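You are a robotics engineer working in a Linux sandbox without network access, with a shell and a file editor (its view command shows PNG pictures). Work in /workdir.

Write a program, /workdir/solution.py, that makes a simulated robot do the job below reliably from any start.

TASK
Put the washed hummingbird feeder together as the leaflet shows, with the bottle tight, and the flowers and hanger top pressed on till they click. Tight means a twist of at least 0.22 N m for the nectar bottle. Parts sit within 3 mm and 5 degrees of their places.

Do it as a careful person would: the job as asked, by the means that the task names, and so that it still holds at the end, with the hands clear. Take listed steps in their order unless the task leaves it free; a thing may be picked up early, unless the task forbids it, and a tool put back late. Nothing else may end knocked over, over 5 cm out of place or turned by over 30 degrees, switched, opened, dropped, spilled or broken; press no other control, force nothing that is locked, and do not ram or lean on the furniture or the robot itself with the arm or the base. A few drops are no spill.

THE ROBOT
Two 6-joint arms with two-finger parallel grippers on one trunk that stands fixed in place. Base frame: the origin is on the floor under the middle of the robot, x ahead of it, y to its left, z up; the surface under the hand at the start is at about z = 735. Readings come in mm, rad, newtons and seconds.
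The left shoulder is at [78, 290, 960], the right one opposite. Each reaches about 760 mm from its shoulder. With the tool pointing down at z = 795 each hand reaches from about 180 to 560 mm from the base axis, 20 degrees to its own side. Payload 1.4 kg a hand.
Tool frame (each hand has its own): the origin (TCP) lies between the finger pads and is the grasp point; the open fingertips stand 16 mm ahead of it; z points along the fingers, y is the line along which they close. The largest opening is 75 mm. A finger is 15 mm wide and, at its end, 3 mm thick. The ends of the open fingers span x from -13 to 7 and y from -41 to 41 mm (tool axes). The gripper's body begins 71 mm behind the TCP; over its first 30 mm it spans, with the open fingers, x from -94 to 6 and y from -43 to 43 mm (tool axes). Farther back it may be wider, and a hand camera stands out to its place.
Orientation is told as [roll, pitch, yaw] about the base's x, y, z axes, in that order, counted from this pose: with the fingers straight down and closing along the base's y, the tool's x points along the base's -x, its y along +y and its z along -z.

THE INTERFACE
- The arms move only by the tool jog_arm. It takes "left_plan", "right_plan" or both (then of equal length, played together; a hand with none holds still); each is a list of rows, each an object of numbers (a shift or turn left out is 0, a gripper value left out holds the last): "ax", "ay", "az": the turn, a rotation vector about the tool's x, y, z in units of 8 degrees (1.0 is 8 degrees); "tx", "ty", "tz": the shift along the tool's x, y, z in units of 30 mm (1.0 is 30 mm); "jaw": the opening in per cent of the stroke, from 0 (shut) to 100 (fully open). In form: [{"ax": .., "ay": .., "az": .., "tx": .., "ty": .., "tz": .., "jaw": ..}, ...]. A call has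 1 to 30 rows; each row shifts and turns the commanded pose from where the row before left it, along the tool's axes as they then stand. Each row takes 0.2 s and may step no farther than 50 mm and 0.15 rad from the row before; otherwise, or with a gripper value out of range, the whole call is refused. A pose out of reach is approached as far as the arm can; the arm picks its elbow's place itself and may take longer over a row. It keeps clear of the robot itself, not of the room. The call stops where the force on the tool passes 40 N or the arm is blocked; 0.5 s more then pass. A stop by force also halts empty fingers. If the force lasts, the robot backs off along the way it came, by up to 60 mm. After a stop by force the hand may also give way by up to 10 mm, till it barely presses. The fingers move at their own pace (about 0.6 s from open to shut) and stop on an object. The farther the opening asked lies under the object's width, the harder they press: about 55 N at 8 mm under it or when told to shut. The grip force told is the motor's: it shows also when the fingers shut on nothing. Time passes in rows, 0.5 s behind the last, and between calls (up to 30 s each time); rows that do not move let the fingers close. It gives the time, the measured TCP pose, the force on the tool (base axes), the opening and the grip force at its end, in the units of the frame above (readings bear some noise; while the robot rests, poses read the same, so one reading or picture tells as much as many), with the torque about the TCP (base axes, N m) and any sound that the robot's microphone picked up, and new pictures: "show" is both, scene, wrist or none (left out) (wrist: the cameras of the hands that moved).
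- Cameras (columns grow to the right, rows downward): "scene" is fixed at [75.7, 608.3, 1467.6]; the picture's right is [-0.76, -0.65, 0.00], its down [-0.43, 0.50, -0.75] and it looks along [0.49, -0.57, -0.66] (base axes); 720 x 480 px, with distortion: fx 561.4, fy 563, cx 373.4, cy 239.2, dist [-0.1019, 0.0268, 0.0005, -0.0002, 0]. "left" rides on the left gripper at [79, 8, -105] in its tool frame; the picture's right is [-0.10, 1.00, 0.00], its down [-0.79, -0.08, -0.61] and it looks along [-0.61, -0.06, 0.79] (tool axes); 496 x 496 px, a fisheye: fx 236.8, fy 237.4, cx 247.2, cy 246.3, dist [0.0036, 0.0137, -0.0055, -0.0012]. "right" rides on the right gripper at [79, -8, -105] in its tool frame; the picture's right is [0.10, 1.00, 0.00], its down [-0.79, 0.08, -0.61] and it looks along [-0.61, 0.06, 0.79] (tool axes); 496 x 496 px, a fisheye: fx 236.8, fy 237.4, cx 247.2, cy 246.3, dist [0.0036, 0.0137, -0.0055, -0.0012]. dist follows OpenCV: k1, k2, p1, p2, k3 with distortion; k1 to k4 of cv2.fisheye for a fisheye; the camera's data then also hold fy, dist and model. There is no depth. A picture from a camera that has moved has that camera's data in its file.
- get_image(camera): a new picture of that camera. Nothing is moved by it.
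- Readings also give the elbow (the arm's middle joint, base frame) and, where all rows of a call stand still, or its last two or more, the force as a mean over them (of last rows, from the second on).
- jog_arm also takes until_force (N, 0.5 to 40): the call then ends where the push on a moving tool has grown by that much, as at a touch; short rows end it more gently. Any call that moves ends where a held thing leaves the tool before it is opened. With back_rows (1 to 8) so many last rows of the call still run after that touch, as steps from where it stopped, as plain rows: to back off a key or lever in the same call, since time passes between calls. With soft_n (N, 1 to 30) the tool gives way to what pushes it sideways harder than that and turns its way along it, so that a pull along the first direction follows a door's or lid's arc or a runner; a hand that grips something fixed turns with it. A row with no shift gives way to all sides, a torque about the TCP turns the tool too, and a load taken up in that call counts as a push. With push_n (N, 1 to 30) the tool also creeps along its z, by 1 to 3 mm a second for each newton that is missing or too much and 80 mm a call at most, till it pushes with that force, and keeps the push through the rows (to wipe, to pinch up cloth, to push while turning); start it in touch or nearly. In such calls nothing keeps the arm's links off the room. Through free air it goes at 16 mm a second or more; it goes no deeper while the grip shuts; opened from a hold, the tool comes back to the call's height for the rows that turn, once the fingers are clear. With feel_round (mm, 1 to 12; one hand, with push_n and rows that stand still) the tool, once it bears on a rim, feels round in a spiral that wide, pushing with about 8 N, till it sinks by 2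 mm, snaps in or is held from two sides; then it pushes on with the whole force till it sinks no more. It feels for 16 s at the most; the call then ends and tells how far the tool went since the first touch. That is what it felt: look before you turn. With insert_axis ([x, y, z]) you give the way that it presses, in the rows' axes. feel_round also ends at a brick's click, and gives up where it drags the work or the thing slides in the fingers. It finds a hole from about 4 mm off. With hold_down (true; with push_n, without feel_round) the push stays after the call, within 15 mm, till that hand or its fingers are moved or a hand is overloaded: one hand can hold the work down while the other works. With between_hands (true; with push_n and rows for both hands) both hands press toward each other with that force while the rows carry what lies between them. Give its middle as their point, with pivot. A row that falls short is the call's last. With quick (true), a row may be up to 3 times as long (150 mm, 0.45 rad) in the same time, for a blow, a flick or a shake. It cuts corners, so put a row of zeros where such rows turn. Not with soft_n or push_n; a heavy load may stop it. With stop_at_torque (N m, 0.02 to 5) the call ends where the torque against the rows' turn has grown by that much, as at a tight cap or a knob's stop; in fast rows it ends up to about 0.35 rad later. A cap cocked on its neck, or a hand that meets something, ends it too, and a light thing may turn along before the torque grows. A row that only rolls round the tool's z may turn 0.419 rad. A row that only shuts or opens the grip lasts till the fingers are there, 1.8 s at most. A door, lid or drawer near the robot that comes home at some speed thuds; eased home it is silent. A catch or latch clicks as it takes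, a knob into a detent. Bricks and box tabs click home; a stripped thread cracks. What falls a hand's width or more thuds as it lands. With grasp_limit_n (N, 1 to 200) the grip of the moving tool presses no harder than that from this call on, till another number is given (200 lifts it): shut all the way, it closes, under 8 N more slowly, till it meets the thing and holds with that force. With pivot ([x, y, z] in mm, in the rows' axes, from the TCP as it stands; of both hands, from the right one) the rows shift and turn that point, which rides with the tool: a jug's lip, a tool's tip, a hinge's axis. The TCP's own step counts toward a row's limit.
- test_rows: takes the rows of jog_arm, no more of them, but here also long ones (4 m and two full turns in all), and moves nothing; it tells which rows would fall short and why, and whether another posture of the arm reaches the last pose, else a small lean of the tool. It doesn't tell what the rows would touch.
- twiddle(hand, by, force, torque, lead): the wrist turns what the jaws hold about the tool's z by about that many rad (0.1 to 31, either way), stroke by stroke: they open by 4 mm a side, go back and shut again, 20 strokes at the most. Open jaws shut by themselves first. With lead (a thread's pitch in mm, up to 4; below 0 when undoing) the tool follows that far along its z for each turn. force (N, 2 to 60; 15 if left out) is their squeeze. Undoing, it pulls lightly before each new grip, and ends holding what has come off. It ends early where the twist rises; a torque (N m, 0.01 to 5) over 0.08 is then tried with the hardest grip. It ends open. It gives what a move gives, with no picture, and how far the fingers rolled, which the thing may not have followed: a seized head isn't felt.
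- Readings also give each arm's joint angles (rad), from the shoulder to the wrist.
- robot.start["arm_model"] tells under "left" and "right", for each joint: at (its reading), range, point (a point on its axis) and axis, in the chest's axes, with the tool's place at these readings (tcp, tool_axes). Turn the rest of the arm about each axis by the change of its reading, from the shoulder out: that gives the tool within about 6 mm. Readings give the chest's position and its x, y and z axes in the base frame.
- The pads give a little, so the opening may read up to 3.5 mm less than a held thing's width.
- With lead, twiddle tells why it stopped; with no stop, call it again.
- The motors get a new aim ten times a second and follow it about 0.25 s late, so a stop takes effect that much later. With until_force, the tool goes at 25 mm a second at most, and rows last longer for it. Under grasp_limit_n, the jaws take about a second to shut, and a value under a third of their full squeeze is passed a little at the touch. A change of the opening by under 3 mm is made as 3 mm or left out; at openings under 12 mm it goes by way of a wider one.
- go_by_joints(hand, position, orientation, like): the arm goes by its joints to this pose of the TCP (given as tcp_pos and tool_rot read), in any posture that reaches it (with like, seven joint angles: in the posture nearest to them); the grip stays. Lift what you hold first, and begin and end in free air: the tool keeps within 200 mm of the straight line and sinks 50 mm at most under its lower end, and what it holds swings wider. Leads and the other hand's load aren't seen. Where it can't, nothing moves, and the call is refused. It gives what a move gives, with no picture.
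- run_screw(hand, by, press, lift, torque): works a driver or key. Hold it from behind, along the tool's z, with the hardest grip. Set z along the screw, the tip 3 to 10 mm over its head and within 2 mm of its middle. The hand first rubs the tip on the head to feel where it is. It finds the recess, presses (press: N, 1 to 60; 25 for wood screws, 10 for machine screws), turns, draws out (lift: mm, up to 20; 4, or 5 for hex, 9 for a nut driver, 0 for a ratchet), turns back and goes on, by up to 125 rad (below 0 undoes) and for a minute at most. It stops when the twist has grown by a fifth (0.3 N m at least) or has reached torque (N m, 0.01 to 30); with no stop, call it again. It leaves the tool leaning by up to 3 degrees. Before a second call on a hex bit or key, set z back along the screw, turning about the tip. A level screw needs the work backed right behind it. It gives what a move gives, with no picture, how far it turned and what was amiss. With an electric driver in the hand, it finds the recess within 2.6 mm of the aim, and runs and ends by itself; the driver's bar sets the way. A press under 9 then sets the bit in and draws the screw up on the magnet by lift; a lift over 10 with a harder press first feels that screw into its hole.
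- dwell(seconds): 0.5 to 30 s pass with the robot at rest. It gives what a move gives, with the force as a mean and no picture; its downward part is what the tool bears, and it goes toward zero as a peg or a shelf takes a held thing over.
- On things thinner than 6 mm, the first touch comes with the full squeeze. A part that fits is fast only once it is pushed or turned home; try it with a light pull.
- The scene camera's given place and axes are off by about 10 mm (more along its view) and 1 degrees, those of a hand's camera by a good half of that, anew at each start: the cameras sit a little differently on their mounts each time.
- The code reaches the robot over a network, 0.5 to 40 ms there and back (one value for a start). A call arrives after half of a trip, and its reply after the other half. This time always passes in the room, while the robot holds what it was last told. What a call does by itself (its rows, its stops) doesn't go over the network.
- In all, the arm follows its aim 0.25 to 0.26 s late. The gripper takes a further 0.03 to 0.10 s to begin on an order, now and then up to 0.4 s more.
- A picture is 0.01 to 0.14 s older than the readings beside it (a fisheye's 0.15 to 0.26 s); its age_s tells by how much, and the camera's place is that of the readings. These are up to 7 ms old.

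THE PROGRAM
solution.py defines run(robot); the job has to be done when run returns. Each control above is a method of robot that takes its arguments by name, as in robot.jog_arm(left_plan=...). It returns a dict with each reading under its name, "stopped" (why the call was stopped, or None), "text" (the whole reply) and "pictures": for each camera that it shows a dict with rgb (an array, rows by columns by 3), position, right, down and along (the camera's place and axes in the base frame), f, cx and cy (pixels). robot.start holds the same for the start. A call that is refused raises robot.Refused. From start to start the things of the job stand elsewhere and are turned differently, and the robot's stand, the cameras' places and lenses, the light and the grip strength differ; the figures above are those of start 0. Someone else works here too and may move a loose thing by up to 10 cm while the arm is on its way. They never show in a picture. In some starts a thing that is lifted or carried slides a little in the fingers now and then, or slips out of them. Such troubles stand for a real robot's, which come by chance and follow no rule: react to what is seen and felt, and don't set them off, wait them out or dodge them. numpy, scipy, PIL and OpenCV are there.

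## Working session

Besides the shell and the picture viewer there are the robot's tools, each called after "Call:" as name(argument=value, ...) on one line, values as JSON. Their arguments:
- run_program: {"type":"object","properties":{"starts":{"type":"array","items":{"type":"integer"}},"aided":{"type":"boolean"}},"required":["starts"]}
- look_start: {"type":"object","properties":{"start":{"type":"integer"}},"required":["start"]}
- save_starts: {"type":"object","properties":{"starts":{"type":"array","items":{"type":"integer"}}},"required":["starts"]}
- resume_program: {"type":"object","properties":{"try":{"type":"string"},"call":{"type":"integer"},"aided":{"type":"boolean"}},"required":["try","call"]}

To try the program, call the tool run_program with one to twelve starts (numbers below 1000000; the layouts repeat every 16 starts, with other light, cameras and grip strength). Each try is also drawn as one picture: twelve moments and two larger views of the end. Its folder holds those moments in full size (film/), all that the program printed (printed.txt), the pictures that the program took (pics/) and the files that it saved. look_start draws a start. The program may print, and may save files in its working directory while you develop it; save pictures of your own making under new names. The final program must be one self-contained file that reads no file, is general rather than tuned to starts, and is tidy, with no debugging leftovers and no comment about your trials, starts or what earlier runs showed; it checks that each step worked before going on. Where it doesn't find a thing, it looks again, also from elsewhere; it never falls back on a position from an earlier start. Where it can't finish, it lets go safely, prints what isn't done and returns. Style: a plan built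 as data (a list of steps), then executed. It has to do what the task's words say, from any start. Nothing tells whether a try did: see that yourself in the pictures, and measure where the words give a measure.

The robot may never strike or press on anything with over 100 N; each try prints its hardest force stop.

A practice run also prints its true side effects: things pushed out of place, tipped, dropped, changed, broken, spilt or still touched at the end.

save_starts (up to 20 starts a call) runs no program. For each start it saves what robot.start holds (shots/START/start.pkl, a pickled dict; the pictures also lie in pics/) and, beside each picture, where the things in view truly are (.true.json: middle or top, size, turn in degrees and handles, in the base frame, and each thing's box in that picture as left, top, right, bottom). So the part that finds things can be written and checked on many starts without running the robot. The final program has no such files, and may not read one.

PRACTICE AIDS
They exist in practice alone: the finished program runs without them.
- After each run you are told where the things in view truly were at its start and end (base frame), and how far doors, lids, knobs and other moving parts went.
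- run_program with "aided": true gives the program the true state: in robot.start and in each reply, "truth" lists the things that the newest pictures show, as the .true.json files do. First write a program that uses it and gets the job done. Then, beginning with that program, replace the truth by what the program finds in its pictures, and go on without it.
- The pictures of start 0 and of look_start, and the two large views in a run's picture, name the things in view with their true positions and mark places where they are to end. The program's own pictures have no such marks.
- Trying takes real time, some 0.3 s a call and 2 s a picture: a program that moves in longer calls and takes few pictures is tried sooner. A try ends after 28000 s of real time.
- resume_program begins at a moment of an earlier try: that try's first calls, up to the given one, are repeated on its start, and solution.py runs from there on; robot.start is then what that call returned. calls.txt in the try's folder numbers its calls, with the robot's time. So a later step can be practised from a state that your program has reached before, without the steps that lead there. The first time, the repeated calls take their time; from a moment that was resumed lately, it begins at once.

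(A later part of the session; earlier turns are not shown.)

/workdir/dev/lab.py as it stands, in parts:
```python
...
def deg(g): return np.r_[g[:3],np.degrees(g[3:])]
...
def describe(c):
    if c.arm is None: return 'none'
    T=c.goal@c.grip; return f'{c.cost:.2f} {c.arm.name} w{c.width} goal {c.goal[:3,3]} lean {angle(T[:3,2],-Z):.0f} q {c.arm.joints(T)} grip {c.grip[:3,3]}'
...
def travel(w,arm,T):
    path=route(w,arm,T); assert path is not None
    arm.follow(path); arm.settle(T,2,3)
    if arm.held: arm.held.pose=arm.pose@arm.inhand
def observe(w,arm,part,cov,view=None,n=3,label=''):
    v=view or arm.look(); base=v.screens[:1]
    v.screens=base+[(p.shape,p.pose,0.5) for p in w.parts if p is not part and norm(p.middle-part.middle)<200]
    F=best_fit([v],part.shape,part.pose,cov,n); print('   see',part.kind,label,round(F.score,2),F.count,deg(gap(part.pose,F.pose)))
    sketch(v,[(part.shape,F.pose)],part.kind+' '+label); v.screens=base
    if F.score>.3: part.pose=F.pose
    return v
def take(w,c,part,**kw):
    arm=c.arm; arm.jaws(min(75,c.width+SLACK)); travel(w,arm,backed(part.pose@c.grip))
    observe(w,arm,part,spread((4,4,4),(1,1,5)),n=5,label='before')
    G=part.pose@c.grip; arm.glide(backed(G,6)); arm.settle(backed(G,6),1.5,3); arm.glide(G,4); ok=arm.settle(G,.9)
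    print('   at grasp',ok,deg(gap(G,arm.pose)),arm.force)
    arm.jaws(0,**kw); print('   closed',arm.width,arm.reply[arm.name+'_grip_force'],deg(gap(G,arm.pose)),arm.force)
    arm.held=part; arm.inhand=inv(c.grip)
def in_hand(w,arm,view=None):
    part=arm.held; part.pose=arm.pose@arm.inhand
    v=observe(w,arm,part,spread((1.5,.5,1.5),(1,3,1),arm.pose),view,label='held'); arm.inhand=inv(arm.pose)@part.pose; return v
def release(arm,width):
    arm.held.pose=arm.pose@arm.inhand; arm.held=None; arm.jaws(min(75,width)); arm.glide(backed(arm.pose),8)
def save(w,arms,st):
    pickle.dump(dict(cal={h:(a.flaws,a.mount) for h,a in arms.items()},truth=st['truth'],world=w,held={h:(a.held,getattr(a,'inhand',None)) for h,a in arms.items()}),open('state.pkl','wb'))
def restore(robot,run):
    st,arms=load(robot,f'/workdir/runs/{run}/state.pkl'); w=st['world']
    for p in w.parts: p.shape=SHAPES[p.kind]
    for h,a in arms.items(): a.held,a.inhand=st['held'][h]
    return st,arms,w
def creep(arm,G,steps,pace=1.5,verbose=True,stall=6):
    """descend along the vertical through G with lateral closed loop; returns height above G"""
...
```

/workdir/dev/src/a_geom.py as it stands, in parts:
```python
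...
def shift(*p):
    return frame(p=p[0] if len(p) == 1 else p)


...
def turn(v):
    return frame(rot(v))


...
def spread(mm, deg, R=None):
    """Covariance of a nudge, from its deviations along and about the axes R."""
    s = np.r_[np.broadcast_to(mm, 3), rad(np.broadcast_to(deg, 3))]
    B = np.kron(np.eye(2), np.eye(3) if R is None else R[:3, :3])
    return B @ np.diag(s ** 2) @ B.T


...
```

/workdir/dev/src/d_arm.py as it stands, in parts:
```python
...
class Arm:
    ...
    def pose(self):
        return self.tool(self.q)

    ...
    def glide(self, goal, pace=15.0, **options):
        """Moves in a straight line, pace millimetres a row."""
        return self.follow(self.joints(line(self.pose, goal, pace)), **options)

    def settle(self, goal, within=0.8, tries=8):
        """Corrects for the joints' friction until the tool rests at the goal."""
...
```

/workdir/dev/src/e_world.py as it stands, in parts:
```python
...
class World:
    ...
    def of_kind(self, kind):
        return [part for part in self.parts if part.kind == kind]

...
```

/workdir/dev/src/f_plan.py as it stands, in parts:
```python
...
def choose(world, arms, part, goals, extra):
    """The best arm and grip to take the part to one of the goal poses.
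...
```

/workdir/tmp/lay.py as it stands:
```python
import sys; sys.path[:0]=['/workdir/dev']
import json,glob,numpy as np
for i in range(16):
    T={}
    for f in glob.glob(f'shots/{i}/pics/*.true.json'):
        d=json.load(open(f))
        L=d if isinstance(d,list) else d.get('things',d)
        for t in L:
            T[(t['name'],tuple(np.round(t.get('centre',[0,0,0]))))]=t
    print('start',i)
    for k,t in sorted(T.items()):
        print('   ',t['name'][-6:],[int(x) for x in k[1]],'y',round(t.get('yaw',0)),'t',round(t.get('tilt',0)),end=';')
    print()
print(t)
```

```bash
cd /workdir && cat dev/src/e_world.py dev/src/f_plan.py
```

```text
from d_arm import *  # dev
from b_parts import *  # dev
# ---------------------------------------------------------------------------
# What is on the table, and the room that it leaves for the hands
# ---------------------------------------------------------------------------

TABLE_TOP, MAT_TOP = 735.0, 747.0
MAT_HALF = np.array([165.0, 355.0])
LEAFLET = Solid(np.vstack([box((165, 300), (-215, 215), (-12,)), box((275, 300), (-215, 215), (310,))]))


def skin(corners, spacing):
    """Points along the edges and face diagonals of a convex body."""
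    pairs = {tuple(sorted(pair)) for face in ConvexHull(corners).simplices for pair in itertools.combinations(face, 2)}
    points = np.vstack([corners, *(Shape.dots(corners[a], corners[b], spacing) for a, b in pairs)])
    return points[np.unique(np.floor(points / (0.6 * spacing)), axis=0, return_index=True)[1]]


@lru_cache(None)
def hand_skin(width):
    solids = make_hand(width).solids
    camera = box((64, 92), (-20, 20), (-125, -98))
    boom = box((0, 70), (-12, 12), (-135, -115))
    wrist = lathe([(36, -100), (36, -250)], 8, at=(-44, 0))
    return np.vstack([s.corners for s in solids] + [skin(s.corners, 3 + k) for k, s in enumerate(solids)]
                     + [camera, *(skin(s, 14) for s in (camera, boom, wrist))])


class Part:
    """A part and where it was last seen."""

    def __init__(self, kind, pose):
        self.kind, self.shape, self.pose = kind, SHAPES[kind], pose
        self.skin = np.vstack([skin(s.corners, 5) for s in self.shape.solids])

    @property
    def middle(self):
        return apply(self.pose, self.shape.middle)

    @property
    def tilt(self):
        return angle(self.pose[:3, 2], Z)


class World:
    """The table, the mat (a frame at the middle of its top), the leaflet behind it, and the parts."""

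    def __init__(self):
        self.mat = None
        self.parts = []

    def of_kind(self, kind):
        return [part for part in self.parts if part.kind == kind]

    def off_mat(self, p):
        """How far points lie beside the mat; negative over it."""
        return (abs(apply(inv(self.mat), p)[..., :2]) - MAT_HALF).max(-1)

    def ground(self, p):
        return np.where(self.off_mat(p) < 0, MAT_TOP, TABLE_TOP)

    def room(self, poses, points, ignore=(), most=25.0):
        """The least distance from the points, carried to each pose, to anything."""
        p = apply(poses, points)
        room = np.minimum(p[..., 2] - TABLE_TOP, np.maximum(self.off_mat(p) - 1, p[..., 2] - MAT_TOP))
        room = np.minimum(np.minimum(room, most), LEAFLET.distance(apply(inv(self.mat), p)))
        for part in self.parts:
            near = ((p - part.middle) ** 2).sum(-1) < (part.shape.radius + most) ** 2
            if part not in ignore and near.any():
                room[near] = np.minimum(room[near], part.shape.distance(apply(inv(part.pose), p[near])))
        return room.min(-1)
from e_world import *  # dev
# ---------------------------------------------------------------------------
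# Choosing grips and ways
# ---------------------------------------------------------------------------

# Where a part can be pinched: height of the middle, width, closing axes (None: any level one),
# how far the fingertips may pass the middle, and the cost of that pinch.
Pinch = namedtuple("Pinch", "height width axes depths cost")
PINCHES = {
    "dish": [Pinch(42, 21.8, None, (10, 14), 0)],
    "perch": [Pinch(8.5, 15.8, [Y], (3, 4.5, 6), 0), Pinch(9.5, 15.8, [X], (2, 3.5), 1.5), Pinch(7.5, 15, [Z], (3, 6), 1)],
    "cover": [Pinch(17, 38.2, None, (2, 3.5, 5), 0)],
    "flower": [Pinch(14, 28.3, None, (3, 5, 7), 0), Pinch(5, 17.8, None, (1.5, 3, 4.5), 0.5)],
    "bottle": [Pinch(100, 54, None, (10, 16), 0), Pinch(75, 54, None, (10, 16), 0.2)],
    "hanger": [Pinch(4, 54, None, (0.5, 1.5, 2.5), 0)],
}
Grips = namedtuple("Grips", "poses widths costs")
Choice = namedtuple("Choice", "cost arm grip width goal")
SLACK = 14  # how much wider than a part the fingers open
LIFT = 30.0


def grips(part):
    """Tool poses in the part's frame."""
    up = part.pose[2, :3]
    first = np.arctan2(up[1], up[0]) + np.pi / 2
    rows = []
    for pinch in PINCHES[part.kind]:
        axes = about(2, first + rad(np.arange(0, 180, 15))) @ X if pinch.axes is None else np.array(pinch.axes)
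        for y, depth in itertools.product([*axes, *-axes], pinch.depths):
            z = -Z if abs(y[2]) < 0.5 else X
            R = np.c_[np.cross(y, z), y, z] @ about(1, rad(np.arange(0, 360, 5)))
            R = R[R[:, :, 2] @ up < 0.35]
            at = np.array([1 - 0.5 * depth, 0, TIP - depth])
            cost = pinch.cost + 0.6 * (max(pinch.depths) - depth) / max(pinch.depths)
            rows += [(T, pinch.width, cost) for T in frame(R, Z * pinch.height - R @ at)]
    return Grips(*map(np.array, zip(*rows)))


def strain(arm, poses):
    """What it costs the arm to be near its limits; infinite beyond them."""
    q = arm.joints(poses)
    free = leeway(q)
    cost = 12 * np.maximum(0.35 - free, 0) + 3 * np.maximum(1.0 - q[..., 2], 0) ** 2 + 0.3 * q[..., 4] ** 2 + 0.05 * q[..., 5] ** 2
    return np.where(free > 0.03, cost, np.inf)


def backed(poses, by=LIFT):
    """Where a hand comes from to reach these poses."""
    return shift(by * unit(Z - poses[..., :3, 2])) @ poses


def squeeze(room):
    """What it costs to have little room; infinite with none."""
    return np.where(room > 1.2, 0.25 * np.maximum(4 - room, 0) + 0.03 * np.maximum(12 - room, 0), np.inf)


def hand_room(world, poses, widths, ignore=()):
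    room = np.zeros(len(poses))
    for width in np.unique(widths):
        for some in np.array_split(np.flatnonzero(widths == width), len(poses) // 100 + 1):
            room[some] = world.room(poses[some], hand_skin(int(min(width, WIDEST))), ignore, most=12)
    return room


def pick_costs(world, arm, part, options):
    poses = part.pose @ options.poses
    cost = options.costs + strain(arm, poses) + 0.3 * strain(arm, backed(poses))
    low = apply(poses, hand_skin(40)[::12])[..., 2].min(1) < TABLE_TOP - 5
    cost[low] = np.inf
    for way, slack in ((0, SLACK), (0, 5), (12, SLACK)):
        k = np.flatnonzero(cost < np.inf)
        room = hand_room(world, backed(poses[k], way), options.widths[k] + slack)
        cost[k] += squeeze(room) if (way, slack) == (0, SLACK) else np.where(room > 0.5, 0, np.inf)
    return cost


def choose(world, arms, part, goals, extra):
    """The best arm and grip to take the part to one of the goal poses.

    extra(goal index, tool poses) is what else a pair of goal and grip costs."""
    options = grips(part)
    best = Choice(np.inf, None, None, None, None)
    for arm in arms:
        cost = pick_costs(world, arm, part, options)
        usable = np.flatnonzero(cost < np.inf)
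        n, k = (a.ravel() for a in np.meshgrid(np.arange(len(goals)), usable))
        poses = goals[n] @ options.poses[k]
        total = cost[k] + extra(n, poses) + strain(arm, poses) + 0.3 * strain(arm, shift(Z * LIFT) @ poses)
        order = np.argsort(total)
        for first in range(0, len(order), 60):
            some = order[first:first + 60]
            some = some[total[some] < best.cost]
            if not len(some):
                break
            total[some] += squeeze(hand_room(world, poses[some], options.widths[k[some]] + SLACK, [part]))
            j = some[np.argmin(total[some])]
            if total[j] < best.cost:
                best = Choice(total[j], arm, options.poses[k[j]], options.widths[k[j]], goals[n[j]])
    return best


def route(world, arm, goal):
    """Joint angles that take the hand, and what it holds, to the goal clear of everything."""
    start, end = arm.pose, arm.joints(goal)
    points, ignore = hand_skin(round(arm.width)), []
    if arm.held:
        points, ignore = np.vstack([points, apply(inv(start) @ arm.held.pose, arm.held.skin)]), [arm.held]
    ends = world.room(np.array([start, goal]), points, ignore)
    best, most = None, -np.inf
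    for rise, pull in ((0, 0), (30, 0), (30, 20), (70, 10), (70, 50), (130, 30), (130, 90), (190, 120)):
        stops = [arm.joints(shift(Z * rise + pull * unit((arm.root - T[:3, 3]) * [1, 1, 0])) @ T) for T in (start, goal) if rise]
        stops = [arm.q, *(q for q in stops if leeway(q) > 0.03), end]
        path = np.vstack([sweep(a, b) for a, b in zip(stops, stops[1:])])
        poses = arm.tool(np.vstack([(np.vstack([arm.q, path[:-1]]) + path) / 2, path]))
        far = [norm(gap(T, poses) * [1, 1, 1, 100, 100, 100], axis=1) for T in (start, goal)]
        need = np.minimum(np.minimum(ends[0] + 0.2 * far[0], ends[1] + 0.2 * far[1]) - 3, 20)
        spare = (world.room(poses, points, ignore) - need).min()
        if spare > most:
            best, most = path, spare
        if spare > 0:
            break
    return best if most > -8 else None
```

```bash
cd /workdir && cat dev/lab.py dev/dbg.py solution.py
```

```text
"""Development helpers for experiments on the real modules."""
import sys; sys.path[:0]=['/workdir/dev/src','/workdir/dev']
import pickle, dbg, d_arm
from e_world import *
np.set_printoptions(linewidth=220,suppress=True,precision=2)
CALLS=[0]; VERBOSE=[False]
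def extra(r): return {k:v for k,v in r.items() if not k.startswith(('left_','right_','chest','left joints','right joints')) and k not in('text','t','stopped','pictures','truth','arm_model')}
def trace(arm,rows,options,r):
    CALLS[0]+=1; h=arm.name
    if VERBOSE[0] or r['stopped'] or extra(r) or set(options)-{'show'}:
        print(f"  [{CALLS[0]}] t={r['t']} {h} n={len(rows)} {options} p={arm.pose[:3,3].round(1)} F={r[h+'_ft_force']} M={r[h+'_moment']} w={r[h+'_width']} g={r[h+'_grip_force']} stop={r['stopped']} {extra(r)}")
d_arm.trace=trace
def deg(g): return np.r_[g[:3],np.degrees(g[3:])]
N=[0]
def sketch(view,items,label=''):
    im=dbg.draw(view,items,size=(600,600),label=f'{N[0]} '+label,pad=30); cv2.imwrite(f'v{N[0]:03d}.png',im)
    pickle.dump(dict(rgb=view.rgb,pose=view.pose,items=[(k,it[1]) for it in items for k in SHAPES if SHAPES[k] is it[0]],hand=view.screens[0][1] if view.screens else None,label=label),open(f'v{N[0]:03d}.pkl','wb')); N[0]+=1
def truth(r,kind): return [t for t in r['truth'] if dbg.KIND.get(t['name'])==kind]
def best_fit(views,shape,pose,cov,n):
    rng=np.random.default_rng(0)
    return max((fit_shape(views,shape,pose,cov,start=nudge(pose,rng.multivariate_normal(np.zeros(6),cov)*(k>0))) for k in range(n)),key=lambda f:f.score)
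def lever(c):
    B=np.eye(6); B[:3,3:]=np.array([[0,-c[2],c[1]],[c[2],0,-c[0]],[-c[1],c[0],0]]); return B
def find_mount(arm,view):
    B=lever(arm.mount[:3,3]); view.pose=arm.mount; keep=view.screens; view.screens=[]
    F=best_fit([view],make_hand(75),np.eye(4),B@spread(5,.5)@B.T,6); view.screens=keep
    arm.mount=inv(F.pose)@arm.mount; print('mount',arm.name,round(F.score,2),deg(gap(np.eye(4),F.pose)))
def calibrate(arm,obs,dish):
    q=np.array([o[0] for o in obs]); rel=np.array([o[1] for o in obs]); m0=arm.mount
    ms=np.r_[.7,.7,.7,rad([.3,.3,.3])]
    def res(x):
        cam=arm.tool(q,USUAL_FLAWS+x[:15]*FLAW_SPREAD)@nudge(np.eye(4),x[15:]*ms)@m0
        return np.r_[(gap(dish,cam@rel)/np.r_[1,1,1,rad([.3,.3,.3])]).ravel(),x]
    s=least_squares(res,np.zeros(21),loss='soft_l1'); x=s.x
    arm.flaws=USUAL_FLAWS+x[:15]*FLAW_SPREAD; arm.mount=nudge(np.eye(4),x[15:]*ms)@m0
    print('cal',arm.name,len(obs),s.fun[:-21].reshape(-1,6).std(0),np.degrees(arm.flaws[:12]),arm.flaws[12:],x[15:])
def viewpoints(arm,target,dist):
    az,lean,roll=np.meshgrid(rad(np.arange(-90,91,15)),rad(np.arange(0,70,10)),rad(np.arange(-180,180,20)),indexing='ij')
    R=upright(az.ravel(),lean.ravel(),roll.ravel())
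    sight=apply(arm.mount,dist*unit(np.array([0,-.45,1])))
    T=frame(R,target-R@sight); q=arm.joints(T); ok=leeway(q)>.2
    return T[ok],q[ok]
def goto(arm,T): 
    q=arm.joints(T); assert leeway(q)>0,(T,q); return arm.follow(sweep(arm.q,q))
HOME={'left':frame(DOWN,(260,420,970)),'right':frame(DOWN,(260,-420,970))}
def cal_round(arm,dish,n=9):
    T,q=map(np.concatenate,zip(*[viewpoints(arm,dish[:3,3],d) for d in (260,330)]))
    P=apply(T,hand_skin(75)); C=T@arm.mount
    ok=(P[...,2].min(1)>890)&(P[...,0].max(1)<700)&((P[...,1]*arm.side).min(1)>-250)&(unit(C[:,:3,3]-dish[:3,3])[:,2]>.6); q=q[ok]
    pick=[int(np.argmin(norm(q-np.median(q,0),axis=1)))]
    while len(pick)<n: pick.append(int(np.argmax(norm((q[:,None]-q[pick])*[2,1.5,1.5,1.5,1.5,.7],axis=2).min(1))))
    todo=pick[1:]; order=pick[:1]
    while todo: k=min(todo,key=lambda k:norm(q[k]-q[order[-1]])); todo.remove(k); order.append(k)
    obs=[]
    for k in order:
        path=sweep(arm.q,q[k]); lo=apply(arm.tool(path),hand_skin(75))[...,2].min()
        if lo<880: arm.follow(sweep(arm.q,q[pick[0]])); path=sweep(arm.q,q[k]); print('via',lo,apply(arm.tool(path),hand_skin(75))[...,2].min())
        arm.follow(path); v=arm.look()
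        if not obs: find_mount(arm,v); v.pose=arm.pose@arm.mount
        F=best_fit([v],SHAPES['dish'],dish,spread(12,4) if len(obs)<3 else spread(6,2),12 if len(obs)<3 else 5)
        print('  view',round(F.score,2),F.count,deg(gap(dish,F.pose)))
        if F.score>.35:
            obs.append((arm.q,inv(v.pose)@F.pose)); m=arm.mount; calibrate(arm,obs,dish)
            if k!=order[-1]: arm.mount=m
    arm.follow(sweep(arm.q,q[pick[0]])); goto(arm,HOME[arm.name])
def load(robot,path):
    st=pickle.load(open(path,'rb')); first=pickle.load(open('/workdir/shots/0/start.pkl','rb'))
    keep=robot.start; robot.start={**first,**keep,'pictures':first['pictures']}
    arms={h:Arm(robot,h) for h in ('left','right')}
    for h,a in arms.items(): a.flaws,a.mount=st['cal'][h]
    return st,arms
from f_plan import *
def true_world(st,yc):
    w=World(); w.mat=shift(567,yc,747)
    w.parts=[Part(dbg.KIND[t['name']],dbg.truepose(t)) for t in st['truth'] if t['name'] in dbg.KIND]
    return w
def describe(c):
    if c.arm is None: return 'none'
    T=c.goal@c.grip; return f'{c.cost:.2f} {c.arm.name} w{c.width} goal {c.goal[:3,3]} lean {angle(T[:3,2],-Z):.0f} q {c.arm.joints(T)} grip {c.grip[:3,3]}'
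STIFF=np.array([80,80,80,10,10,10.])
def jac(q):
    T=forward(q)[0]; return (gap(T,forward(q+1e-5*np.eye(6))[0])/1e-5).T*np.r_[[1e-3]*3,[1]*3][:,None]
def travel(w,arm,T):
    path=route(w,arm,T); assert path is not None
    arm.follow(path); arm.settle(T,2,3)
    if arm.held: arm.held.pose=arm.pose@arm.inhand
def observe(w,arm,part,cov,view=None,n=3,label=''):
    v=view or arm.look(); base=v.screens[:1]
    v.screens=base+[(p.shape,p.pose,0.5) for p in w.parts if p is not part and norm(p.middle-part.middle)<200]
    F=best_fit([v],part.shape,part.pose,cov,n); print('   see',part.kind,label,round(F.score,2),F.count,deg(gap(part.pose,F.pose)))
    sketch(v,[(part.shape,F.pose)],part.kind+' '+label); v.screens=base
    if F.score>.3: part.pose=F.pose
    return v
def take(w,c,part,**kw):
    arm=c.arm; arm.jaws(min(75,c.width+SLACK)); travel(w,arm,backed(part.pose@c.grip))
    observe(w,arm,part,spread((4,4,4),(1,1,5)),n=5,label='before')
    G=part.pose@c.grip; arm.glide(backed(G,6)); arm.settle(backed(G,6),1.5,3); arm.glide(G,4); ok=arm.settle(G,.9)
    print('   at grasp',ok,deg(gap(G,arm.pose)),arm.force)
    arm.jaws(0,**kw); print('   closed',arm.width,arm.reply[arm.name+'_grip_force'],deg(gap(G,arm.pose)),arm.force)
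    arm.held=part; arm.inhand=inv(c.grip)
def in_hand(w,arm,view=None):
    part=arm.held; part.pose=arm.pose@arm.inhand
    v=observe(w,arm,part,spread((1.5,.5,1.5),(1,3,1),arm.pose),view,label='held'); arm.inhand=inv(arm.pose)@part.pose; return v
def release(arm,width):
    arm.held.pose=arm.pose@arm.inhand; arm.held=None; arm.jaws(min(75,width)); arm.glide(backed(arm.pose),8)
def save(w,arms,st):
    pickle.dump(dict(cal={h:(a.flaws,a.mount) for h,a in arms.items()},truth=st['truth'],world=w,held={h:(a.held,getattr(a,'inhand',None)) for h,a in arms.items()}),open('state.pkl','wb'))
def restore(robot,run):
    st,arms=load(robot,f'/workdir/runs/{run}/state.pkl'); w=st['world']
    for p in w.parts: p.shape=SHAPES[p.kind]
    for h,a in arms.items(): a.held,a.inhand=st['held'][h]
    return st,arms,w
def creep(arm,G,steps,pace=1.5,verbose=True,stall=6):
    """descend along the vertical through G with lateral closed loop; returns height above G"""
    debt=0
    for k in range(steps):
        P=arm.pose; m=gap(P,G); step=np.r_[.8*m[:2],-pace,.6*m[3:]]
        arm.glide(nudge(P,step)); sank=P[2,3]-arm.pose[2,3]; debt+=pace-sank
        if verbose: print('     ',k,deg(gap(G,arm.pose)),arm.force,round(debt,1))
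        if debt>stall or arm.pose[2,3]<G[2,3]+1: break
    return arm.pose[2,3]-G[2,3]
import sys; sys.path[:0]=['/workdir/dev/src','/workdir/dev']
import numpy as np, cv2, pickle, glob
def draw(view,items,scale=4,box=None,pad=15,size=None,label=''):
    """items: (shape,pose[,colour]); returns BGR crop with outlines"""
    from c_vision import Outline
    outs=[(Outline(view,it[0],it[1],2000),it[2] if len(it)>2 else (255,0,255)) for it in items]
    if box is None:
        uv=np.vstack([o.uv for o,_ in outs]+[np.zeros((0,2))])
        if len(uv)==0: uv=np.array([[0,0],[495,495.]])
        box=np.r_[np.maximum(uv.min(0)-pad,0),np.minimum(uv.max(0)+pad,np.array(view.rgb.shape[1::-1]))].astype(int)
    if size: scale=min(size[0]/(box[2]-box[0]),size[1]/(box[3]-box[1]))
    im=cv2.resize(view.rgb[box[1]:box[3],box[0]:box[2],::-1],None,fx=scale,fy=scale,interpolation=cv2.INTER_CUBIC)
    for o,c in outs:
        for u in o.uv:
            cv2.circle(im,tuple(np.rint(((u-box[:2]+.5)*scale-.5)*16).astype(int).tolist()),14,c,-1,cv2.LINE_AA,4)
    cv2.putText(im,label,(3,14),0,0.5,(0,0,0),3); cv2.putText(im,label,(3,14),0,0.5,(0,255,255),1)
    return im
def grid(ims,cols,out='/workdir/tmp/v.png'):
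    h=max(i.shape[0] for i in ims); w=max(i.shape[1] for i in ims)
    ims=[np.pad(i,((0,h-i.shape[0]),(0,w-i.shape[1]),(0,0))) for i in ims]
    while len(ims)%cols: ims.append(np.zeros_like(ims[0]))
    cv2.imwrite(out,np.vstack([np.hstack(ims[i:i+cols]) for i in range(0,len(ims),cols)]))
def campose(p):
    T=np.eye(4); R=np.array([p['right'],p['down'],p['along']]).T; u,_,v=np.linalg.svd(R); T[:3,:3]=u@v; T[:3,3]=p['position']; return T
KIND={'nectar dish':'dish','feeder cover':'cover','perch':'perch','feeding flower':'flower','nectar bottle':'bottle','hanger top':'hanger'}
def truepose(t):
    from a_geom import shift,turn,Z,X,rad
    from b_parts import SHAPES
    return shift(t['centre'])@turn(Z*rad(t['yaw']))@turn(X*rad(t['tilt']))@shift(-SHAPES[KIND[t['name']]].middle)
def compose(items):
    """one Shape from placed shapes"""
    import copy
    from a_geom import Shape,Solid,apply
    s=Shape.__new__(Shape); s.solids=[]; s.colours=[]; E=[]
    for sh,T in items:
        s.solids+=[Solid(apply(T,x.corners)) for x in sh.solids]; s.colours+=sh.colours
        e=sh.edges.copy(); e['p']=apply(T,e['p'])
        for k in ('along','n1','n2'): e[k]=e[k]@T[:3,:3].T
        E.append(e)
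    s.edges=np.concatenate(E); return s
import sys; sys.path.insert(0,'/workdir/dev')
from lab import *
def run(robot):
    st,arms,w=restore(robot,'013_start0'); a=arms['left']; seat=st['truth']; dish=w.of_kind('dish')[0]; p=a.held
    def goal(): return dish.pose@seat@inv(a.inhand)
    a.glide(shift(0,0,24)@goal(),4); a.settle(shift(0,0,22)@goal())
    v=in_hand(w,a); observe(w,a,dish,spread(2,(.5,.5,1)),v)
    a.settle(shift(0,0,22)@goal())
    for off in ((0,0),):
        G=shift(*off,0)@goal()
        creep(a,G,25,stall=12)
        v=in_hand(w,a); observe(w,a,dish,spread(2,(.5,.5,1)),v); print('rel',deg(gap(dish.pose@seat,p.pose)))
```

View /workdir/start0/pics/000_scene.png

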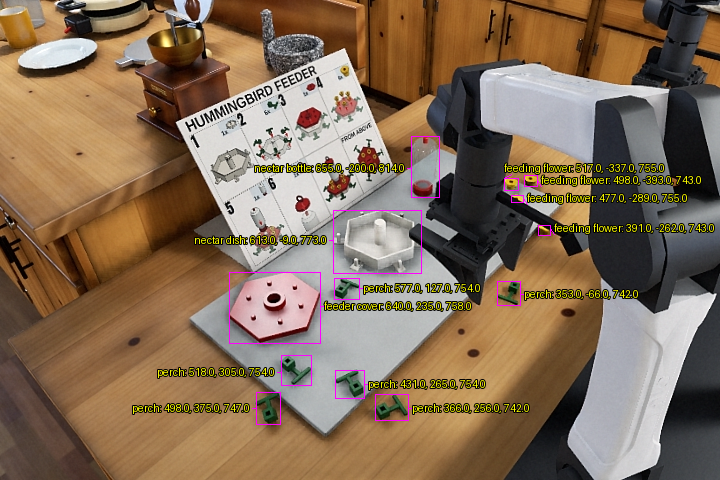

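View /workdir/tmp/leaf.png

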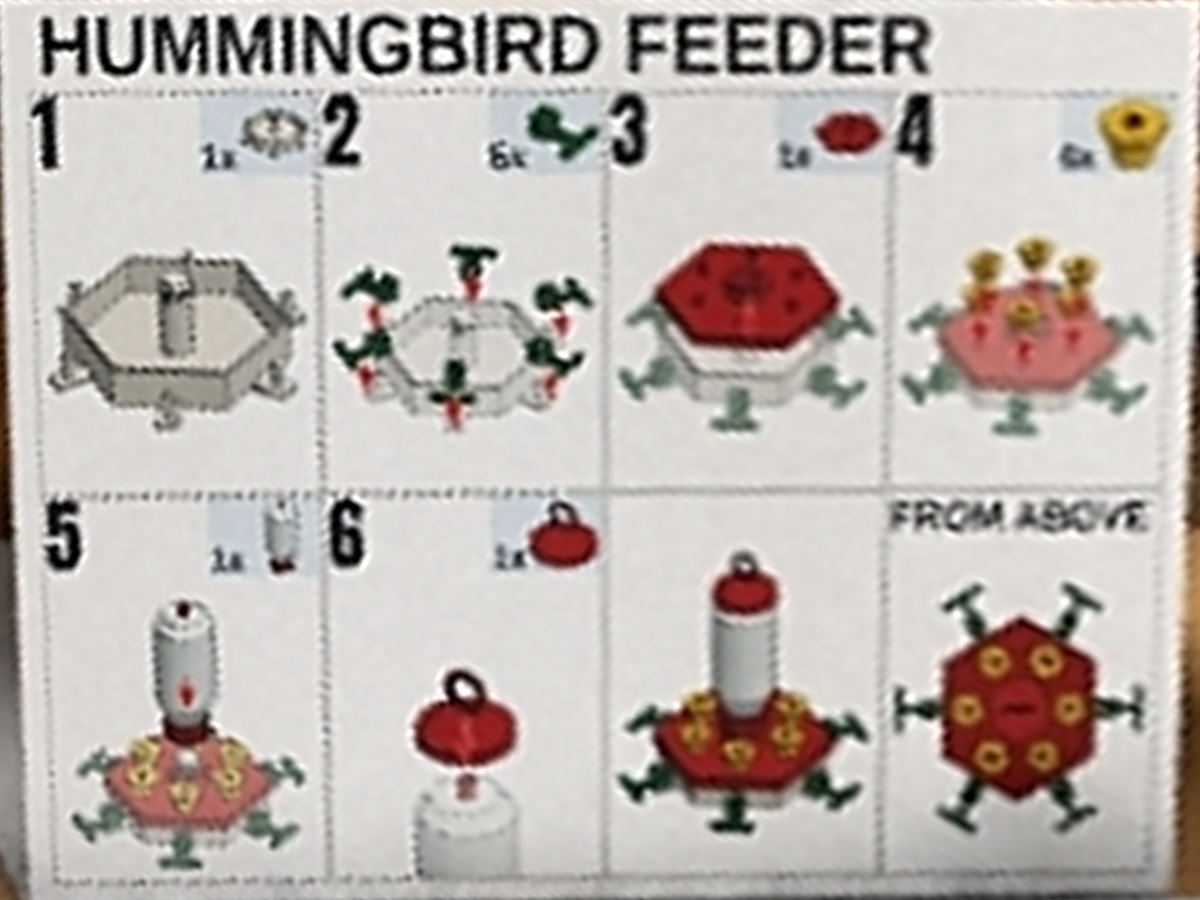

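```bash
cd /workdir && python tmp/lay.py; ls runs runs/014_start0 shots/0 shots/0/pics; cat shots/0/pics/*scene.true.json | head -60
```

```text
start 0
     cover [640, 235, 758] y -90 t 0;    flower [391, -262, 743] y -143 t 0;    flower [477, -289, 755] y 21 t 0;    flower [498, -393, 743] y 173 t 0;    flower [515, -201, 755] y -163 t 0;    flower [517, -337, 755] y -179 t 0;    flower [601, -395, 743] y 34 t 0;    er top [602, -273, 769] y -9 t 0;    bottle [655, -200, 814] y -90 t 0;    r dish [613, -9, 773] y 98 t 0;    perch [353, -66, 742] y 100 t 0;    perch [366, 256, 742] y -111 t 0;    perch [431, 265, 754] y -18 t 0;    perch [498, 375, 747] y -30 t 20;    perch [518, 305, 754] y 180 t 0;    perch [577, 127, 754] y -78 t 0;
start 1
     cover [648, 397, 758] y -160 t 0;    flower [369, -189, 743] y -149 t 0;    flower [447, -282, 755] y 13 t 0;    flower [506, -193, 755] y 175 t 0;    flower [511, -377, 743] y 40 t 180;    flower [558, -153, 755] y -58 t 0;    flower [576, -208, 755] y 80 t 0;    er top [613, -275, 769] y -72 t 0;    bottle [655, -150, 814] y -90 t 0;    r dish [618, 23, 773] y -177 t 0;    perch [353, 289, 742] y 50 t 0;    perch [373, 84, 742] y -49 t 0;    perch [445, 342, 754] y 98 t 0;    perch [486, 254, 754] y -132 t 0;    perch [518, 355, 754] y 180 t 0;    perch [599, 184, 754] y -84 t 0;
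start 2
     cover [640, 285, 758] y -90 t 0;    flower [394, -201, 744] y -140 t 7;    flower [418, -303, 755] y -1 t 0;    flower [433, -352, 743] y -143 t 0;    flower [500, -82, 755] y -121 t 0;    flower [536, -302, 755] y 20 t 0;    flower [548, -221, 755] y -18 t 0;    er top [634, -330, 766] y -168 t 24;    bottle [631, -115, 774] y 108 t 90;    r dish [637, 108, 773] y 89 t 0;    perch [377, 227, 742] y -160 t 0;    perch [389, 315, 747] y -90 t 22;    perch [431, 381, 754] y 89 t 0;    perch [481, 162, 754] y 80 t 0;    perch [509, 328, 754] y 166 t 0;    perch [592, 416, 747] y 11 t 20;
start 3
     cover [640, 185, 758] y -90 t 0;    flower [388, -330, 743] y -174 t 0;    flower [500, -326, 755] y 136 t 0;    flower [505, -471, 743] y 78 t 180;    flower [505, -210, 755] y -53 t 0;    flower [551, -327, 755] y -9 t 0;    flower [575, -417, 755] y -85 t 0;    er top [672, -443, 763] y 167 t 15;    bottle [585, -198, 774] y -97 t 89;    r dish [600, -60, 773] y -90 t 0;    perch [432, 242, 754] y -107 t 0;    perch [444, 69, 754] y -120 t 0;    perch [451, 139, 754] y -107 t 0;    perch [514, 255, 754] y -141 t 0;    perch [529, 63, 754] y 179 t 0;    perch [573, 328, 742] y 71 t 0;
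start 4
     cover [640, 413, 758] y -167 t 0;    flower [365, -245, 743] y -152 t 0;    flower [423, -295, 743] y 68 t 0;    flower [481, -33, 755] y 2 t 0;    flower [520, -291, 743] y 153 t 0;    flower [573, -298, 743] y -95 t 0;    flower [752, -182, 743] y 145 t 0;    er top [606, -127, 769] y -35 t 0;    bottle [700, -109, 774] y -83 t 90;    r dish [634, 47, 773] y 4 t 0;    perch [386, 327, 742] y 118 t 0;    perch [397, -34, 749] y 87 t 20;    perch [452, 331, 754] y 80 t 0;    perch [459, 420, 754] y 162 t 0;    perch [519, 411, 754] y 76 t 0;    perch [546, 219, 754] y 157 t 0;
start 5
     cover [640, 285, 758] y -90 t 0;    flower [373, -239, 743] y -148 t 0;    flower [409, -170, 755] y -56 t 0;    flower [484, -209, 755] y -56 t 0;    flower [538, -100, 755] y -100 t 0;    flower [548, -254, 755] y 139 t 0;    flower [612, -348, 743] y -150 t 0;    er top [678, -337, 764] y -65 t 18;    bottle [701, -148, 774] y -139 t 90;    r dish [600, 40, 773] y -90 t 0;    perch [368, 299, 742] y 10 t 0;    perch [374, 3, 742] y 46 t 0;    perch [433, 259, 754] y -174 t 0;    perch [454, 379, 754] y -59 t 0;    perch [518, 205, 754] y -180 t 0;    perch [518, 355, 754] y 180 t 0;
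start 6
     cover [640, 285, 758] y -90 t 0;    flower [349, -261, 743] y -69 t 180;    flower [373, -187, 743] y -49 t 180;    flower [416, -353, 743] y 93 t 0;    flower [479, -194, 755] y -154 t 0;    flower [502, -290, 755] y -91 t 0;    flower [538, -130, 755] y -99 t 0;    er top [687, -265, 769] y 26 t 0;    bottle [680, -142, 774] y 144 t 90;    r dish [608, 10, 773] y 3 t 0;    perch [362, 37, 742] y 151 t 0;    perch [375, 318, 742] y 61 t 0;    perch [446, 355, 754] y -180 t 0;    perch [512, 206, 754] y -7 t 0;    perch [514, 350, 754] y -99 t 0;    perch [649, 395, 754] y 113 t 0;
start 7
     cover [681, 318, 757] y 12 t 6;    flower [350, -264, 743] y -101 t 0;    flower [388, -349, 743] y -102 t 0;    flower [461, -107, 755] y 5 t 0;    flower [544, -380, 746] y 94 t 65;    flower [696, -396, 743] y 127 t 0;    flower [779, -284, 743] y -138 t 180;    er top [612, -308, 769] y -162 t 0;    bottle [596, -190, 774] y 90 t 90;    r dish [600, -10, 773] y -90 t 0;    perch [357, 326, 742] y 165 t 0;    perch [388, 130, 749] y -178 t 20;    perch [448, 255, 754] y 88 t 0;    perch [449, 315, 754] y -93 t 0;    perch [518, 155, 754] y 180 t 0;    perch [547, 368, 749] y 135 t 20;
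start 8
     cover [640, 285, 758] y -90 t 0;    flower [406, -313, 755] y 143 t 0;    flower [448, -209, 755] y -83 t 0;    flower [489, -349, 743] y 173 t 0;    flower [501, -116, 755] y -172 t 0;    flower [580, -192, 755] y -96 t 0;    flower [721, -229, 755] y -84 t 0;    er top [596, -329, 767] y -146 t 26;    bottle [658, -95, 774] y -64 t 90;    r dish [600, 40, 773] y -90 t 0;    perch [387, 274, 749] y -86 t 90;    perch [393, 80, 751] y 131 t 19;    perch [429, 428, 742] y -44 t 0;    perch [444, 357, 754] y -120 t 0;    perch [508, 175, 754] y -150 t 0;    perch [518, 355, 754] y 180 t 0;
start 9
     cover [640, 235, 758] y -90 t 0;    flower [407, -294, 755] y 70 t 0;    flower [419, -405, 743] y 132 t 0;    flower [489, -413, 743] y -126 t 0;    flower [522, -137, 755] y 24 t 0;    flower [578, -415, 743] y -112 t 180;    flower [713, -233, 755] y 162 t 0;    er top [697, -334, 769] y 112 t 0;    bottle [619, -212, 774] y -46 t 90;    r dish [600, -10, 773] y -90 t 0;    perch [349, 221, 742] y -91 t 0;    perch [387, -127, 747] y 90 t 21;    perch [446, 305, 754] y 180 t 0;    perch [491, 176, 754] y 83 t 0;    perch [518, 305, 754] y 180 t 0;    perch [537, 396, 742] y 52 t 0;
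start 10
     cover [655, 474, 758] y 111 t 0;    flower [368, -74, 743] y 45 t 0;    flower [369, -143, 743] y 109 t 0;    flower [389, -269, 743] y 65 t 180;    flower [462, 2, 755] y -98 t 0;    flower [505, -257, 743] y -162 t 0;    flower [519, -89, 755] y -174 t 0;    er top [686, -212, 769] y 172 t 0;    bottle [592, -11, 774] y -23 t 90;    r dish [600, 140, 773] y -90 t 0;    perch [357, 488, 742] y -20 t 0;    perch [378, 375, 747] y -51 t 20;    perch [388, 303, 749] y 160 t 21;    perch [446, 455, 754] y 180 t 0;    perch [487, 265, 754] y -166 t 0;    perch [518, 455, 754] y 180 t 0;
start 11
     cover [640, 235, 758] y -90 t 0;    flower [358, -305, 743] y -78 t 0;    flower [389, -238, 743] y 123 t 0;    flower [451, 99, 755] y -5 t 0;    flower [517, -226, 755] y -143 t 0;    flower [546, -418, 743] y -151 t 0;    flower [569, -169, 755] y -88 t 0;    er top [684, -295, 769] y -139 t 0;    bottle [587, -316, 774] y 166 t 90;    r dish [624, -41, 773] y -173 t 0;    perch [383, 303, 748] y -26 t 17;    perch [401, -139, 754] y 29 t 36;    perch [446, 305, 754] y 180 t 0;    perch [518, 305, 754] y 180 t 0;    perch [564, 368, 748] y -141 t 20;    perch [590, 124, 754] y -96 t 0;
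start 12
     cover [640, 335, 758] y -90 t 0;    flower [370, -193, 743] y 88 t 0;    flower [433, -286, 743] y -44 t 0;    flower [464, -225, 755] y 180 t 0;    flower [465, -177, 755] y 174 t 0;    flower [546, -282, 744] y -162 t 3;    flower [565, -81, 755] y 19 t 0;    er top [692, -188, 769] y -42 t 0;    bottle [685, -91, 774] y 28 t 90;    r dish [597, 52, 773] y -170 t 0;    perch [386, 213, 749] y -26 t 18;    perch [421, 425, 754] y -1 t 0;    perch [486, 321, 754] y -168 t 0;    perch [491, 377, 754] y -176 t 0;    perch [528, 474, 742] y 148 t 0;    perch [536, 222, 754] y 157 t 0;
start 13
     cover [639, 397, 758] y -168 t 0;    flower [376, -163, 743] y -97 t 0;    flower [452, -74, 755] y -79 t 0;    flower [455, -318, 743] y 129 t 180;    flower [510, -119, 755] y -83 t 0;    flower [573, -300, 743] y 52 t 0;    flower [780, -211, 743] y -36 t 180;    er top [591, -223, 769] y 75 t 0;    bottle [601, -52, 774] y -158 t 90;    r dish [646, 109, 773] y -89 t 0;    perch [358, 428, 742] y -38 t 0;    perch [395, 163, 751] y 105 t 23;    perch [455, 425, 754] y 58 t 0;    perch [518, 330, 754] y 180 t 0;    perch [518, 405, 754] y -180 t 0;    perch [575, 259, 754] y 132 t 0;
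start 14
     cover [676, 413, 758] y -179 t 6;    flower [388, -266, 743] y 179 t 0;    flower [394, -115, 746] y 69 t 63;    flower [471, -46, 755] y -16 t 0;    flower [530, -259, 755] y -134 t 0;    flower [551, -163, 755] y -176 t 0;    flower [715, -189, 755] y 79 t 0;    er top [635, -229, 769] y -35 t 0;    bottle [590, -96, 774] y 35 t 90;    r dish [600, 90, 773] y -90 t 0;    perch [358, 275, 742] y -134 t 0;    perch [446, 330, 754] y -180 t 0;    perch [446, 405, 754] y -180 t 0;    perch [502, 433, 754] y -3 t 0;    perch [518, 330, 754] y -180 t 0;    perch [581, 230, 754] y -166 t 0;
start 15
     cover [640, 285, 758] y -90 t 0;    flower [358, -282, 743] y 127 t 180;    flower [400, -333, 743] y -170 t 1;    flower [457, -96, 755] y -11 t 0;    flower [518, -144, 755] y -39 t 0;    flower [567, -374, 743] y 10 t 180;    flower [750, -239, 743] y 105 t 0;    er top [662, -289, 769] y 70 t 0;    bottle [609, -152, 774] y 35 t 90;    r dish [600, 40, 773] y -90 t 0;    perch [369, 295, 742] y -52 t 0;    perch [446, 155, 754] y 110 t 0;    perch [446, 355, 754] y -180 t 0;    perch [495, 293, 754] y 48 t 0;    perch [509, 419, 749] y 80 t 19;    perch [521, 204, 754] y 33 t 0;
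{'name': 'perch', 'centre': [521.0, 204.0, 754.0], 'size': [40.0, 38.0, 15.0], 'yaw': 33.0, 'tilt': 0, 'foot_top_z': [747.0, 762.0]}
runs:
002_start1
003_start0
004_start3
005_start7
006_start14
006_start9
007_start0
008_start0
009_start0
010_start0
011_start0
012_start0
013_start0
014_start0

runs/014_start0:
calls.txt
film
film.png
pics
printed.txt
solution.py
v000.pkl
v000.png
v001.pkl
v001.png
v002.pkl
v002.png
v003.pkl
v003.png

shots/0:
pics
start.pkl

shots/0/pics:
000_left.json
000_left.png
000_left.true.json
000_right.json
000_right.png
000_right.true.json
000_scene.json
000_scene.png
000_scene.true.json
{"time_s": 0.0, "things": [{"name": "nectar dish", "centre": [613.0, -9.0, 773.0], "size": [180.0, 164.0, 53.0], "yaw": 98.0, "tilt": 0, "foot_top_z": [747.0, 800.0], "box": [333, 210, 421, 273]}, {"name": "feeder cover", "centre": [640.0, 235.0, 758.0], "size": [138.0, 159.0, 22.0], "yaw": -90.0, "tilt": 0, "foot_top_z": [747.0, 769.0], "box": [229, 272, 320, 343]}, {"name": "perch", "centre": [518.0, 305.0, 754.0], "size": [40.0, 38.0, 15.0], "yaw": 180.0, "tilt": 0, "foot_top_z": [747.0, 762.0], "box": [281, 355, 311, 385]}, {"name": "perch", "centre": [366.0, 256.0, 742.0], "size": [40.0, 38.0, 15.0], "yaw": -111.0, "tilt": 0, "foot_top_z": [735.0, 750.0], "box": [375, 394, 408, 420]}, {"name": "perch", "centre": [577.0, 127.0, 754.0], "size": [40.0, 38.0, 15.0], "yaw": -78.0, "tilt": 0, "foot_top_z": [747.0, 762.0], "box": [334, 278, 359, 299]}, {"name": "perch", "centre": [431.0, 265.0, 754.0], "size": [40.0, 38.0, 15.0], "yaw": -18.0, "tilt": 0, "foot_top_z": [747.0, 762.0], "box": [335, 370, 364, 398]}, {"name": "perch", "centre": [498.0, 375.0, 747.0], "size": [40.0, 38.0, 15.0], "yaw": -30.0, "tilt": 20, "foot_top_z": [731.0, 762.0], "box": [256, 392,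 280, 424]}, {"name": "perch", "centre": [353.0, -66.0, 742.0], "size": [40.0, 38.0, 15.0], "yaw": 100.0, "tilt": 0, "foot_top_z": [735.0, 750.0], "box": [497, 281, 520, 305]}, {"name": "feeding flower", "centre": [515.0, -201.0, 755.0], "size": [28.0, 29.0, 16.0], "yaw": -163.0, "tilt": 0, "foot_top_z": [747.0, 763.0]}, {"name": "feeding flower", "centre": [477.0, -289.0, 755.0], "size": [28.0, 29.0, 16.0], "yaw": 21.0, "tilt": 0, "foot_top_z": [747.0, 763.0], "box": [511, 195, 523, 202]}, {"name": "feeding flower", "centre": [498.0, -393.0, 743.0], "size": [28.0, 29.0, 16.0], "yaw": 173.0, "tilt": 0, "foot_top_z": [735.0, 751.0], "box": [524, 175, 537, 186]}, {"name": "feeding flower", "centre": [601.0, -395.0, 743.0], "size": [28.0, 29.0, 16.0], "yaw": 34.0, "tilt": 0, "foot_top_z": [735.0, 751.0]}, {"name": "feeding flower", "centre": [391.0, -262.0, 743.0], "size": [28.0, 29.0, 16.0], "yaw": -143.0, "tilt": 0, "foot_top_z": [735.0, 752.0], "box": [538, 225, 550, 235]}, {"name": "feeding flower", "centre": [517.0, -337.0, 755.0], "size": [28.0, 29.0, 16.0], "yaw": -179.0, "tilt": 0, "foot_top_z": [747.0, 763.0], "box": [504, 178, 518, 190]}, {"name": "nectar bottle", "centre": [655.0, -200.0, 814.0], "size": [54.0, 54.0, 134.0], "yaw": -90.0, "tilt": 0, "foot_top_z": [747.0, 881.0], "box": [411, 136, 439, 197]}, {"name": "hanger top", "centre": [602.0, -273.0, 769.0], "size": [54.0, 54.0, 43.0], "yaw": -9.0, "tilt": 0, "foot_top_z": [747.0, 790.0]}]}
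```

```bash
cd /workdir && tail -8 runs/014_start0/calls.txt | cut -c1-200; tail -32 runs/014_start0/printed.txt | cut -c1-200; cat runs/013_start0/solution.py
```

```text
99 146.9 s jog_arm
100 147.6 s jog_arm
101 148.3 s jog_arm
102 149.0 s jog_arm
103 149.8 s jog_arm
104 150.5 s jog_arm
105 151.2 s jog_arm
106 152.1 s jog_arm
   see perch held 0.7 178 [-0.11  0.11  0.12  0.06  0.09  0.09]
   see dish  0.48 400 [ 0.05 -0.24 -0.04 -0.04 -0.08 -0.07]
      0 [-0.08  0.07 20.59 -0.2   0.11  0.12] [ 1.1 -0.9  0.9] 0.1
      1 [-0.19 -1.24 19.03 -0.28 -0.11 -0.03] [ 0.6 -0.4  0.5] 0.0
      2 [-0.57  0.15 16.77 -0.1   0.18  0.09] [-0.4  0.2 -0.5] -0.7
      3 [-0.67  0.04 15.37 -0.07  0.23  0.09] [-0.5  0.3  1.5] -0.6
      4 [ 0.73 -0.83 15.71  0.05 -0.18 -0.25] [-0.5  0.   0.3] 1.2
      5 [ 1.29 -1.49 15.12 -0.27 -0.59 -0.28] [ 1.9 -0.3  0.1] 2.1
      6 [ 1.01 -1.61 13.97 -0.2  -0.36 -0.02] [-0.2  0.6  0.8] 2.5
      7 [ 1.4  -0.58 13.48 -0.2  -0.36  0.09] [ 0.2 -0.4  0.8] 3.5
      8 [-0.97  0.73 10.48  0.02  0.17  0.03] [-0.2  1.4  0.6] 2.0
      9 [-1.09  1.22  9.19  0.1   0.12  0.09] [-0.2  0.1 -0.1] 2.2
      10 [-1.75  1.38  4.92  0.32  0.46  0.09] [-1.6 -0.3 -0.1] -0.6
      11 [-0.23  0.74  2.44  0.09  0.46  0.03] [ 0.7  0.5 -0.5] -1.6
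      12 [-1.07 -0.12  2.    0.27  0.01 -0.02] [ 1.3 -0.1 -1.4] -0.5
      13 [0.32 1.47 0.6  0.1  0.12 0.26] [-0.3  0.2  0.1] -0.4
   see perch held 0.68 168 [-0.21 -0.88  0.53 -0.03 -0.98  0.41]
   see dish  0.5 400 [-2.5   2.53 -0.05 -0.08 -0.1   0.16]
rel [ 2.72 -1.7   1.35  0.15 -0.76  0.52]
import sys; sys.path.insert(0,'/workdir/dev')
from lab import *
def run(robot):
    st,arms=load(robot,'/workdir/runs/008_start0/state.pkl'); w=true_world(st,-10); dish=w.of_kind('dish')[0]
    goals=np.array([shift(492,10,747)@turn(Z*rad(a+25)) for a in range(0,360,60)])
    c=choose(w,[arms['left']],dish,goals,lambda n,T:0.03*np.degrees(np.arccos(-T[:,2,2]))); print(describe(c)); a=c.arm
    take(w,c,dish); a.glide(shift(0,0,25)@a.pose,5); in_hand(w,a)
    G=c.goal@inv(a.inhand); travel(w,a,shift(0,0,25)@G); in_hand(w,a); G=c.goal@inv(a.inhand)
    a.settle(shift(0,0,6)@G); a.glide(shift(0,0,-4)@G,2); print('down',deg(gap(G,a.pose)),a.force); release(a,45)
    observe(w,a,dish,spread(3,(1,1,3)),label='after')
    p=w.of_kind('perch')[0]; goals=np.array([dish.pose@turn(Z*rad(k))@shift(80,0,3) for k in range(0,360,60)])
    c=choose(w,[a],p,goals,lambda n,T:0); print(describe(c)); seat=inv(dish.pose)@c.goal
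    take(w,c,p); a.glide(shift(0,0,30)@a.pose,8); in_hand(w,a)
    travel(w,a,shift(0,0,35)@c.goal@inv(a.inhand)); v=in_hand(w,a); observe(w,a,dish,spread(3,(.5,.5,2)),v)
    st['truth']=seat; save(w,arms,st)
```

```bash
cd /workdir && cat > solution.py <<'EOF'
import sys; sys.path.insert(0,'/workdir/dev')
from lab import *
def run(robot):
    st,arms,w=restore(robot,'013_start0'); a=arms['left']; seat=st['truth']; dish=w.of_kind('dish')[0]; p=a.held
    dish.pose=shift(-2.5,2.5,0)@dish.pose
    release(a,28)
    v=observe(w,a,p,spread(2,2)); observe(w,a,dish,spread(2,(.5,.5,1)),v); print('rel',deg(gap(dish.pose@seat,p.pose)))
    cover=w.of_kind('cover')[0]
    goals=np.array([dish.pose@turn(Z*rad(k))@shift(0,0,19) for k in range(0,360,60)])
    c=choose(w,[a],cover,goals,lambda n,T:0.03*np.degrees(np.arccos(-T[:,2,2]))); print(describe(c)); seat=inv(dish.pose)@c.goal
    take(w,c,cover); a.glide(shift(0,0,30)@a.pose,8); in_hand(w,a)
    def goal(): return dish.pose@seat@inv(a.inhand)
    travel(w,a,shift(0,0,50)@goal()); v=in_hand(w,a); observe(w,a,dish,spread(3,(.5,.5,2)),v)
    a.settle(shift(0,0,40)@goal()); v=in_hand(w,a); observe(w,a,dish,spread(3,(.5,.5,2)),v)
    creep(a,shift(0,0,-10)@goal(),40,pace=2,stall=12)
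    v=in_hand(w,a); observe(w,a,dish,spread(2,(.5,.5,1)),v); print('rel',deg(gap(dish.pose,cover.pose)))
    st['truth']=seat; save(w,arms,st)
EOF
```

```text
(no output)
```

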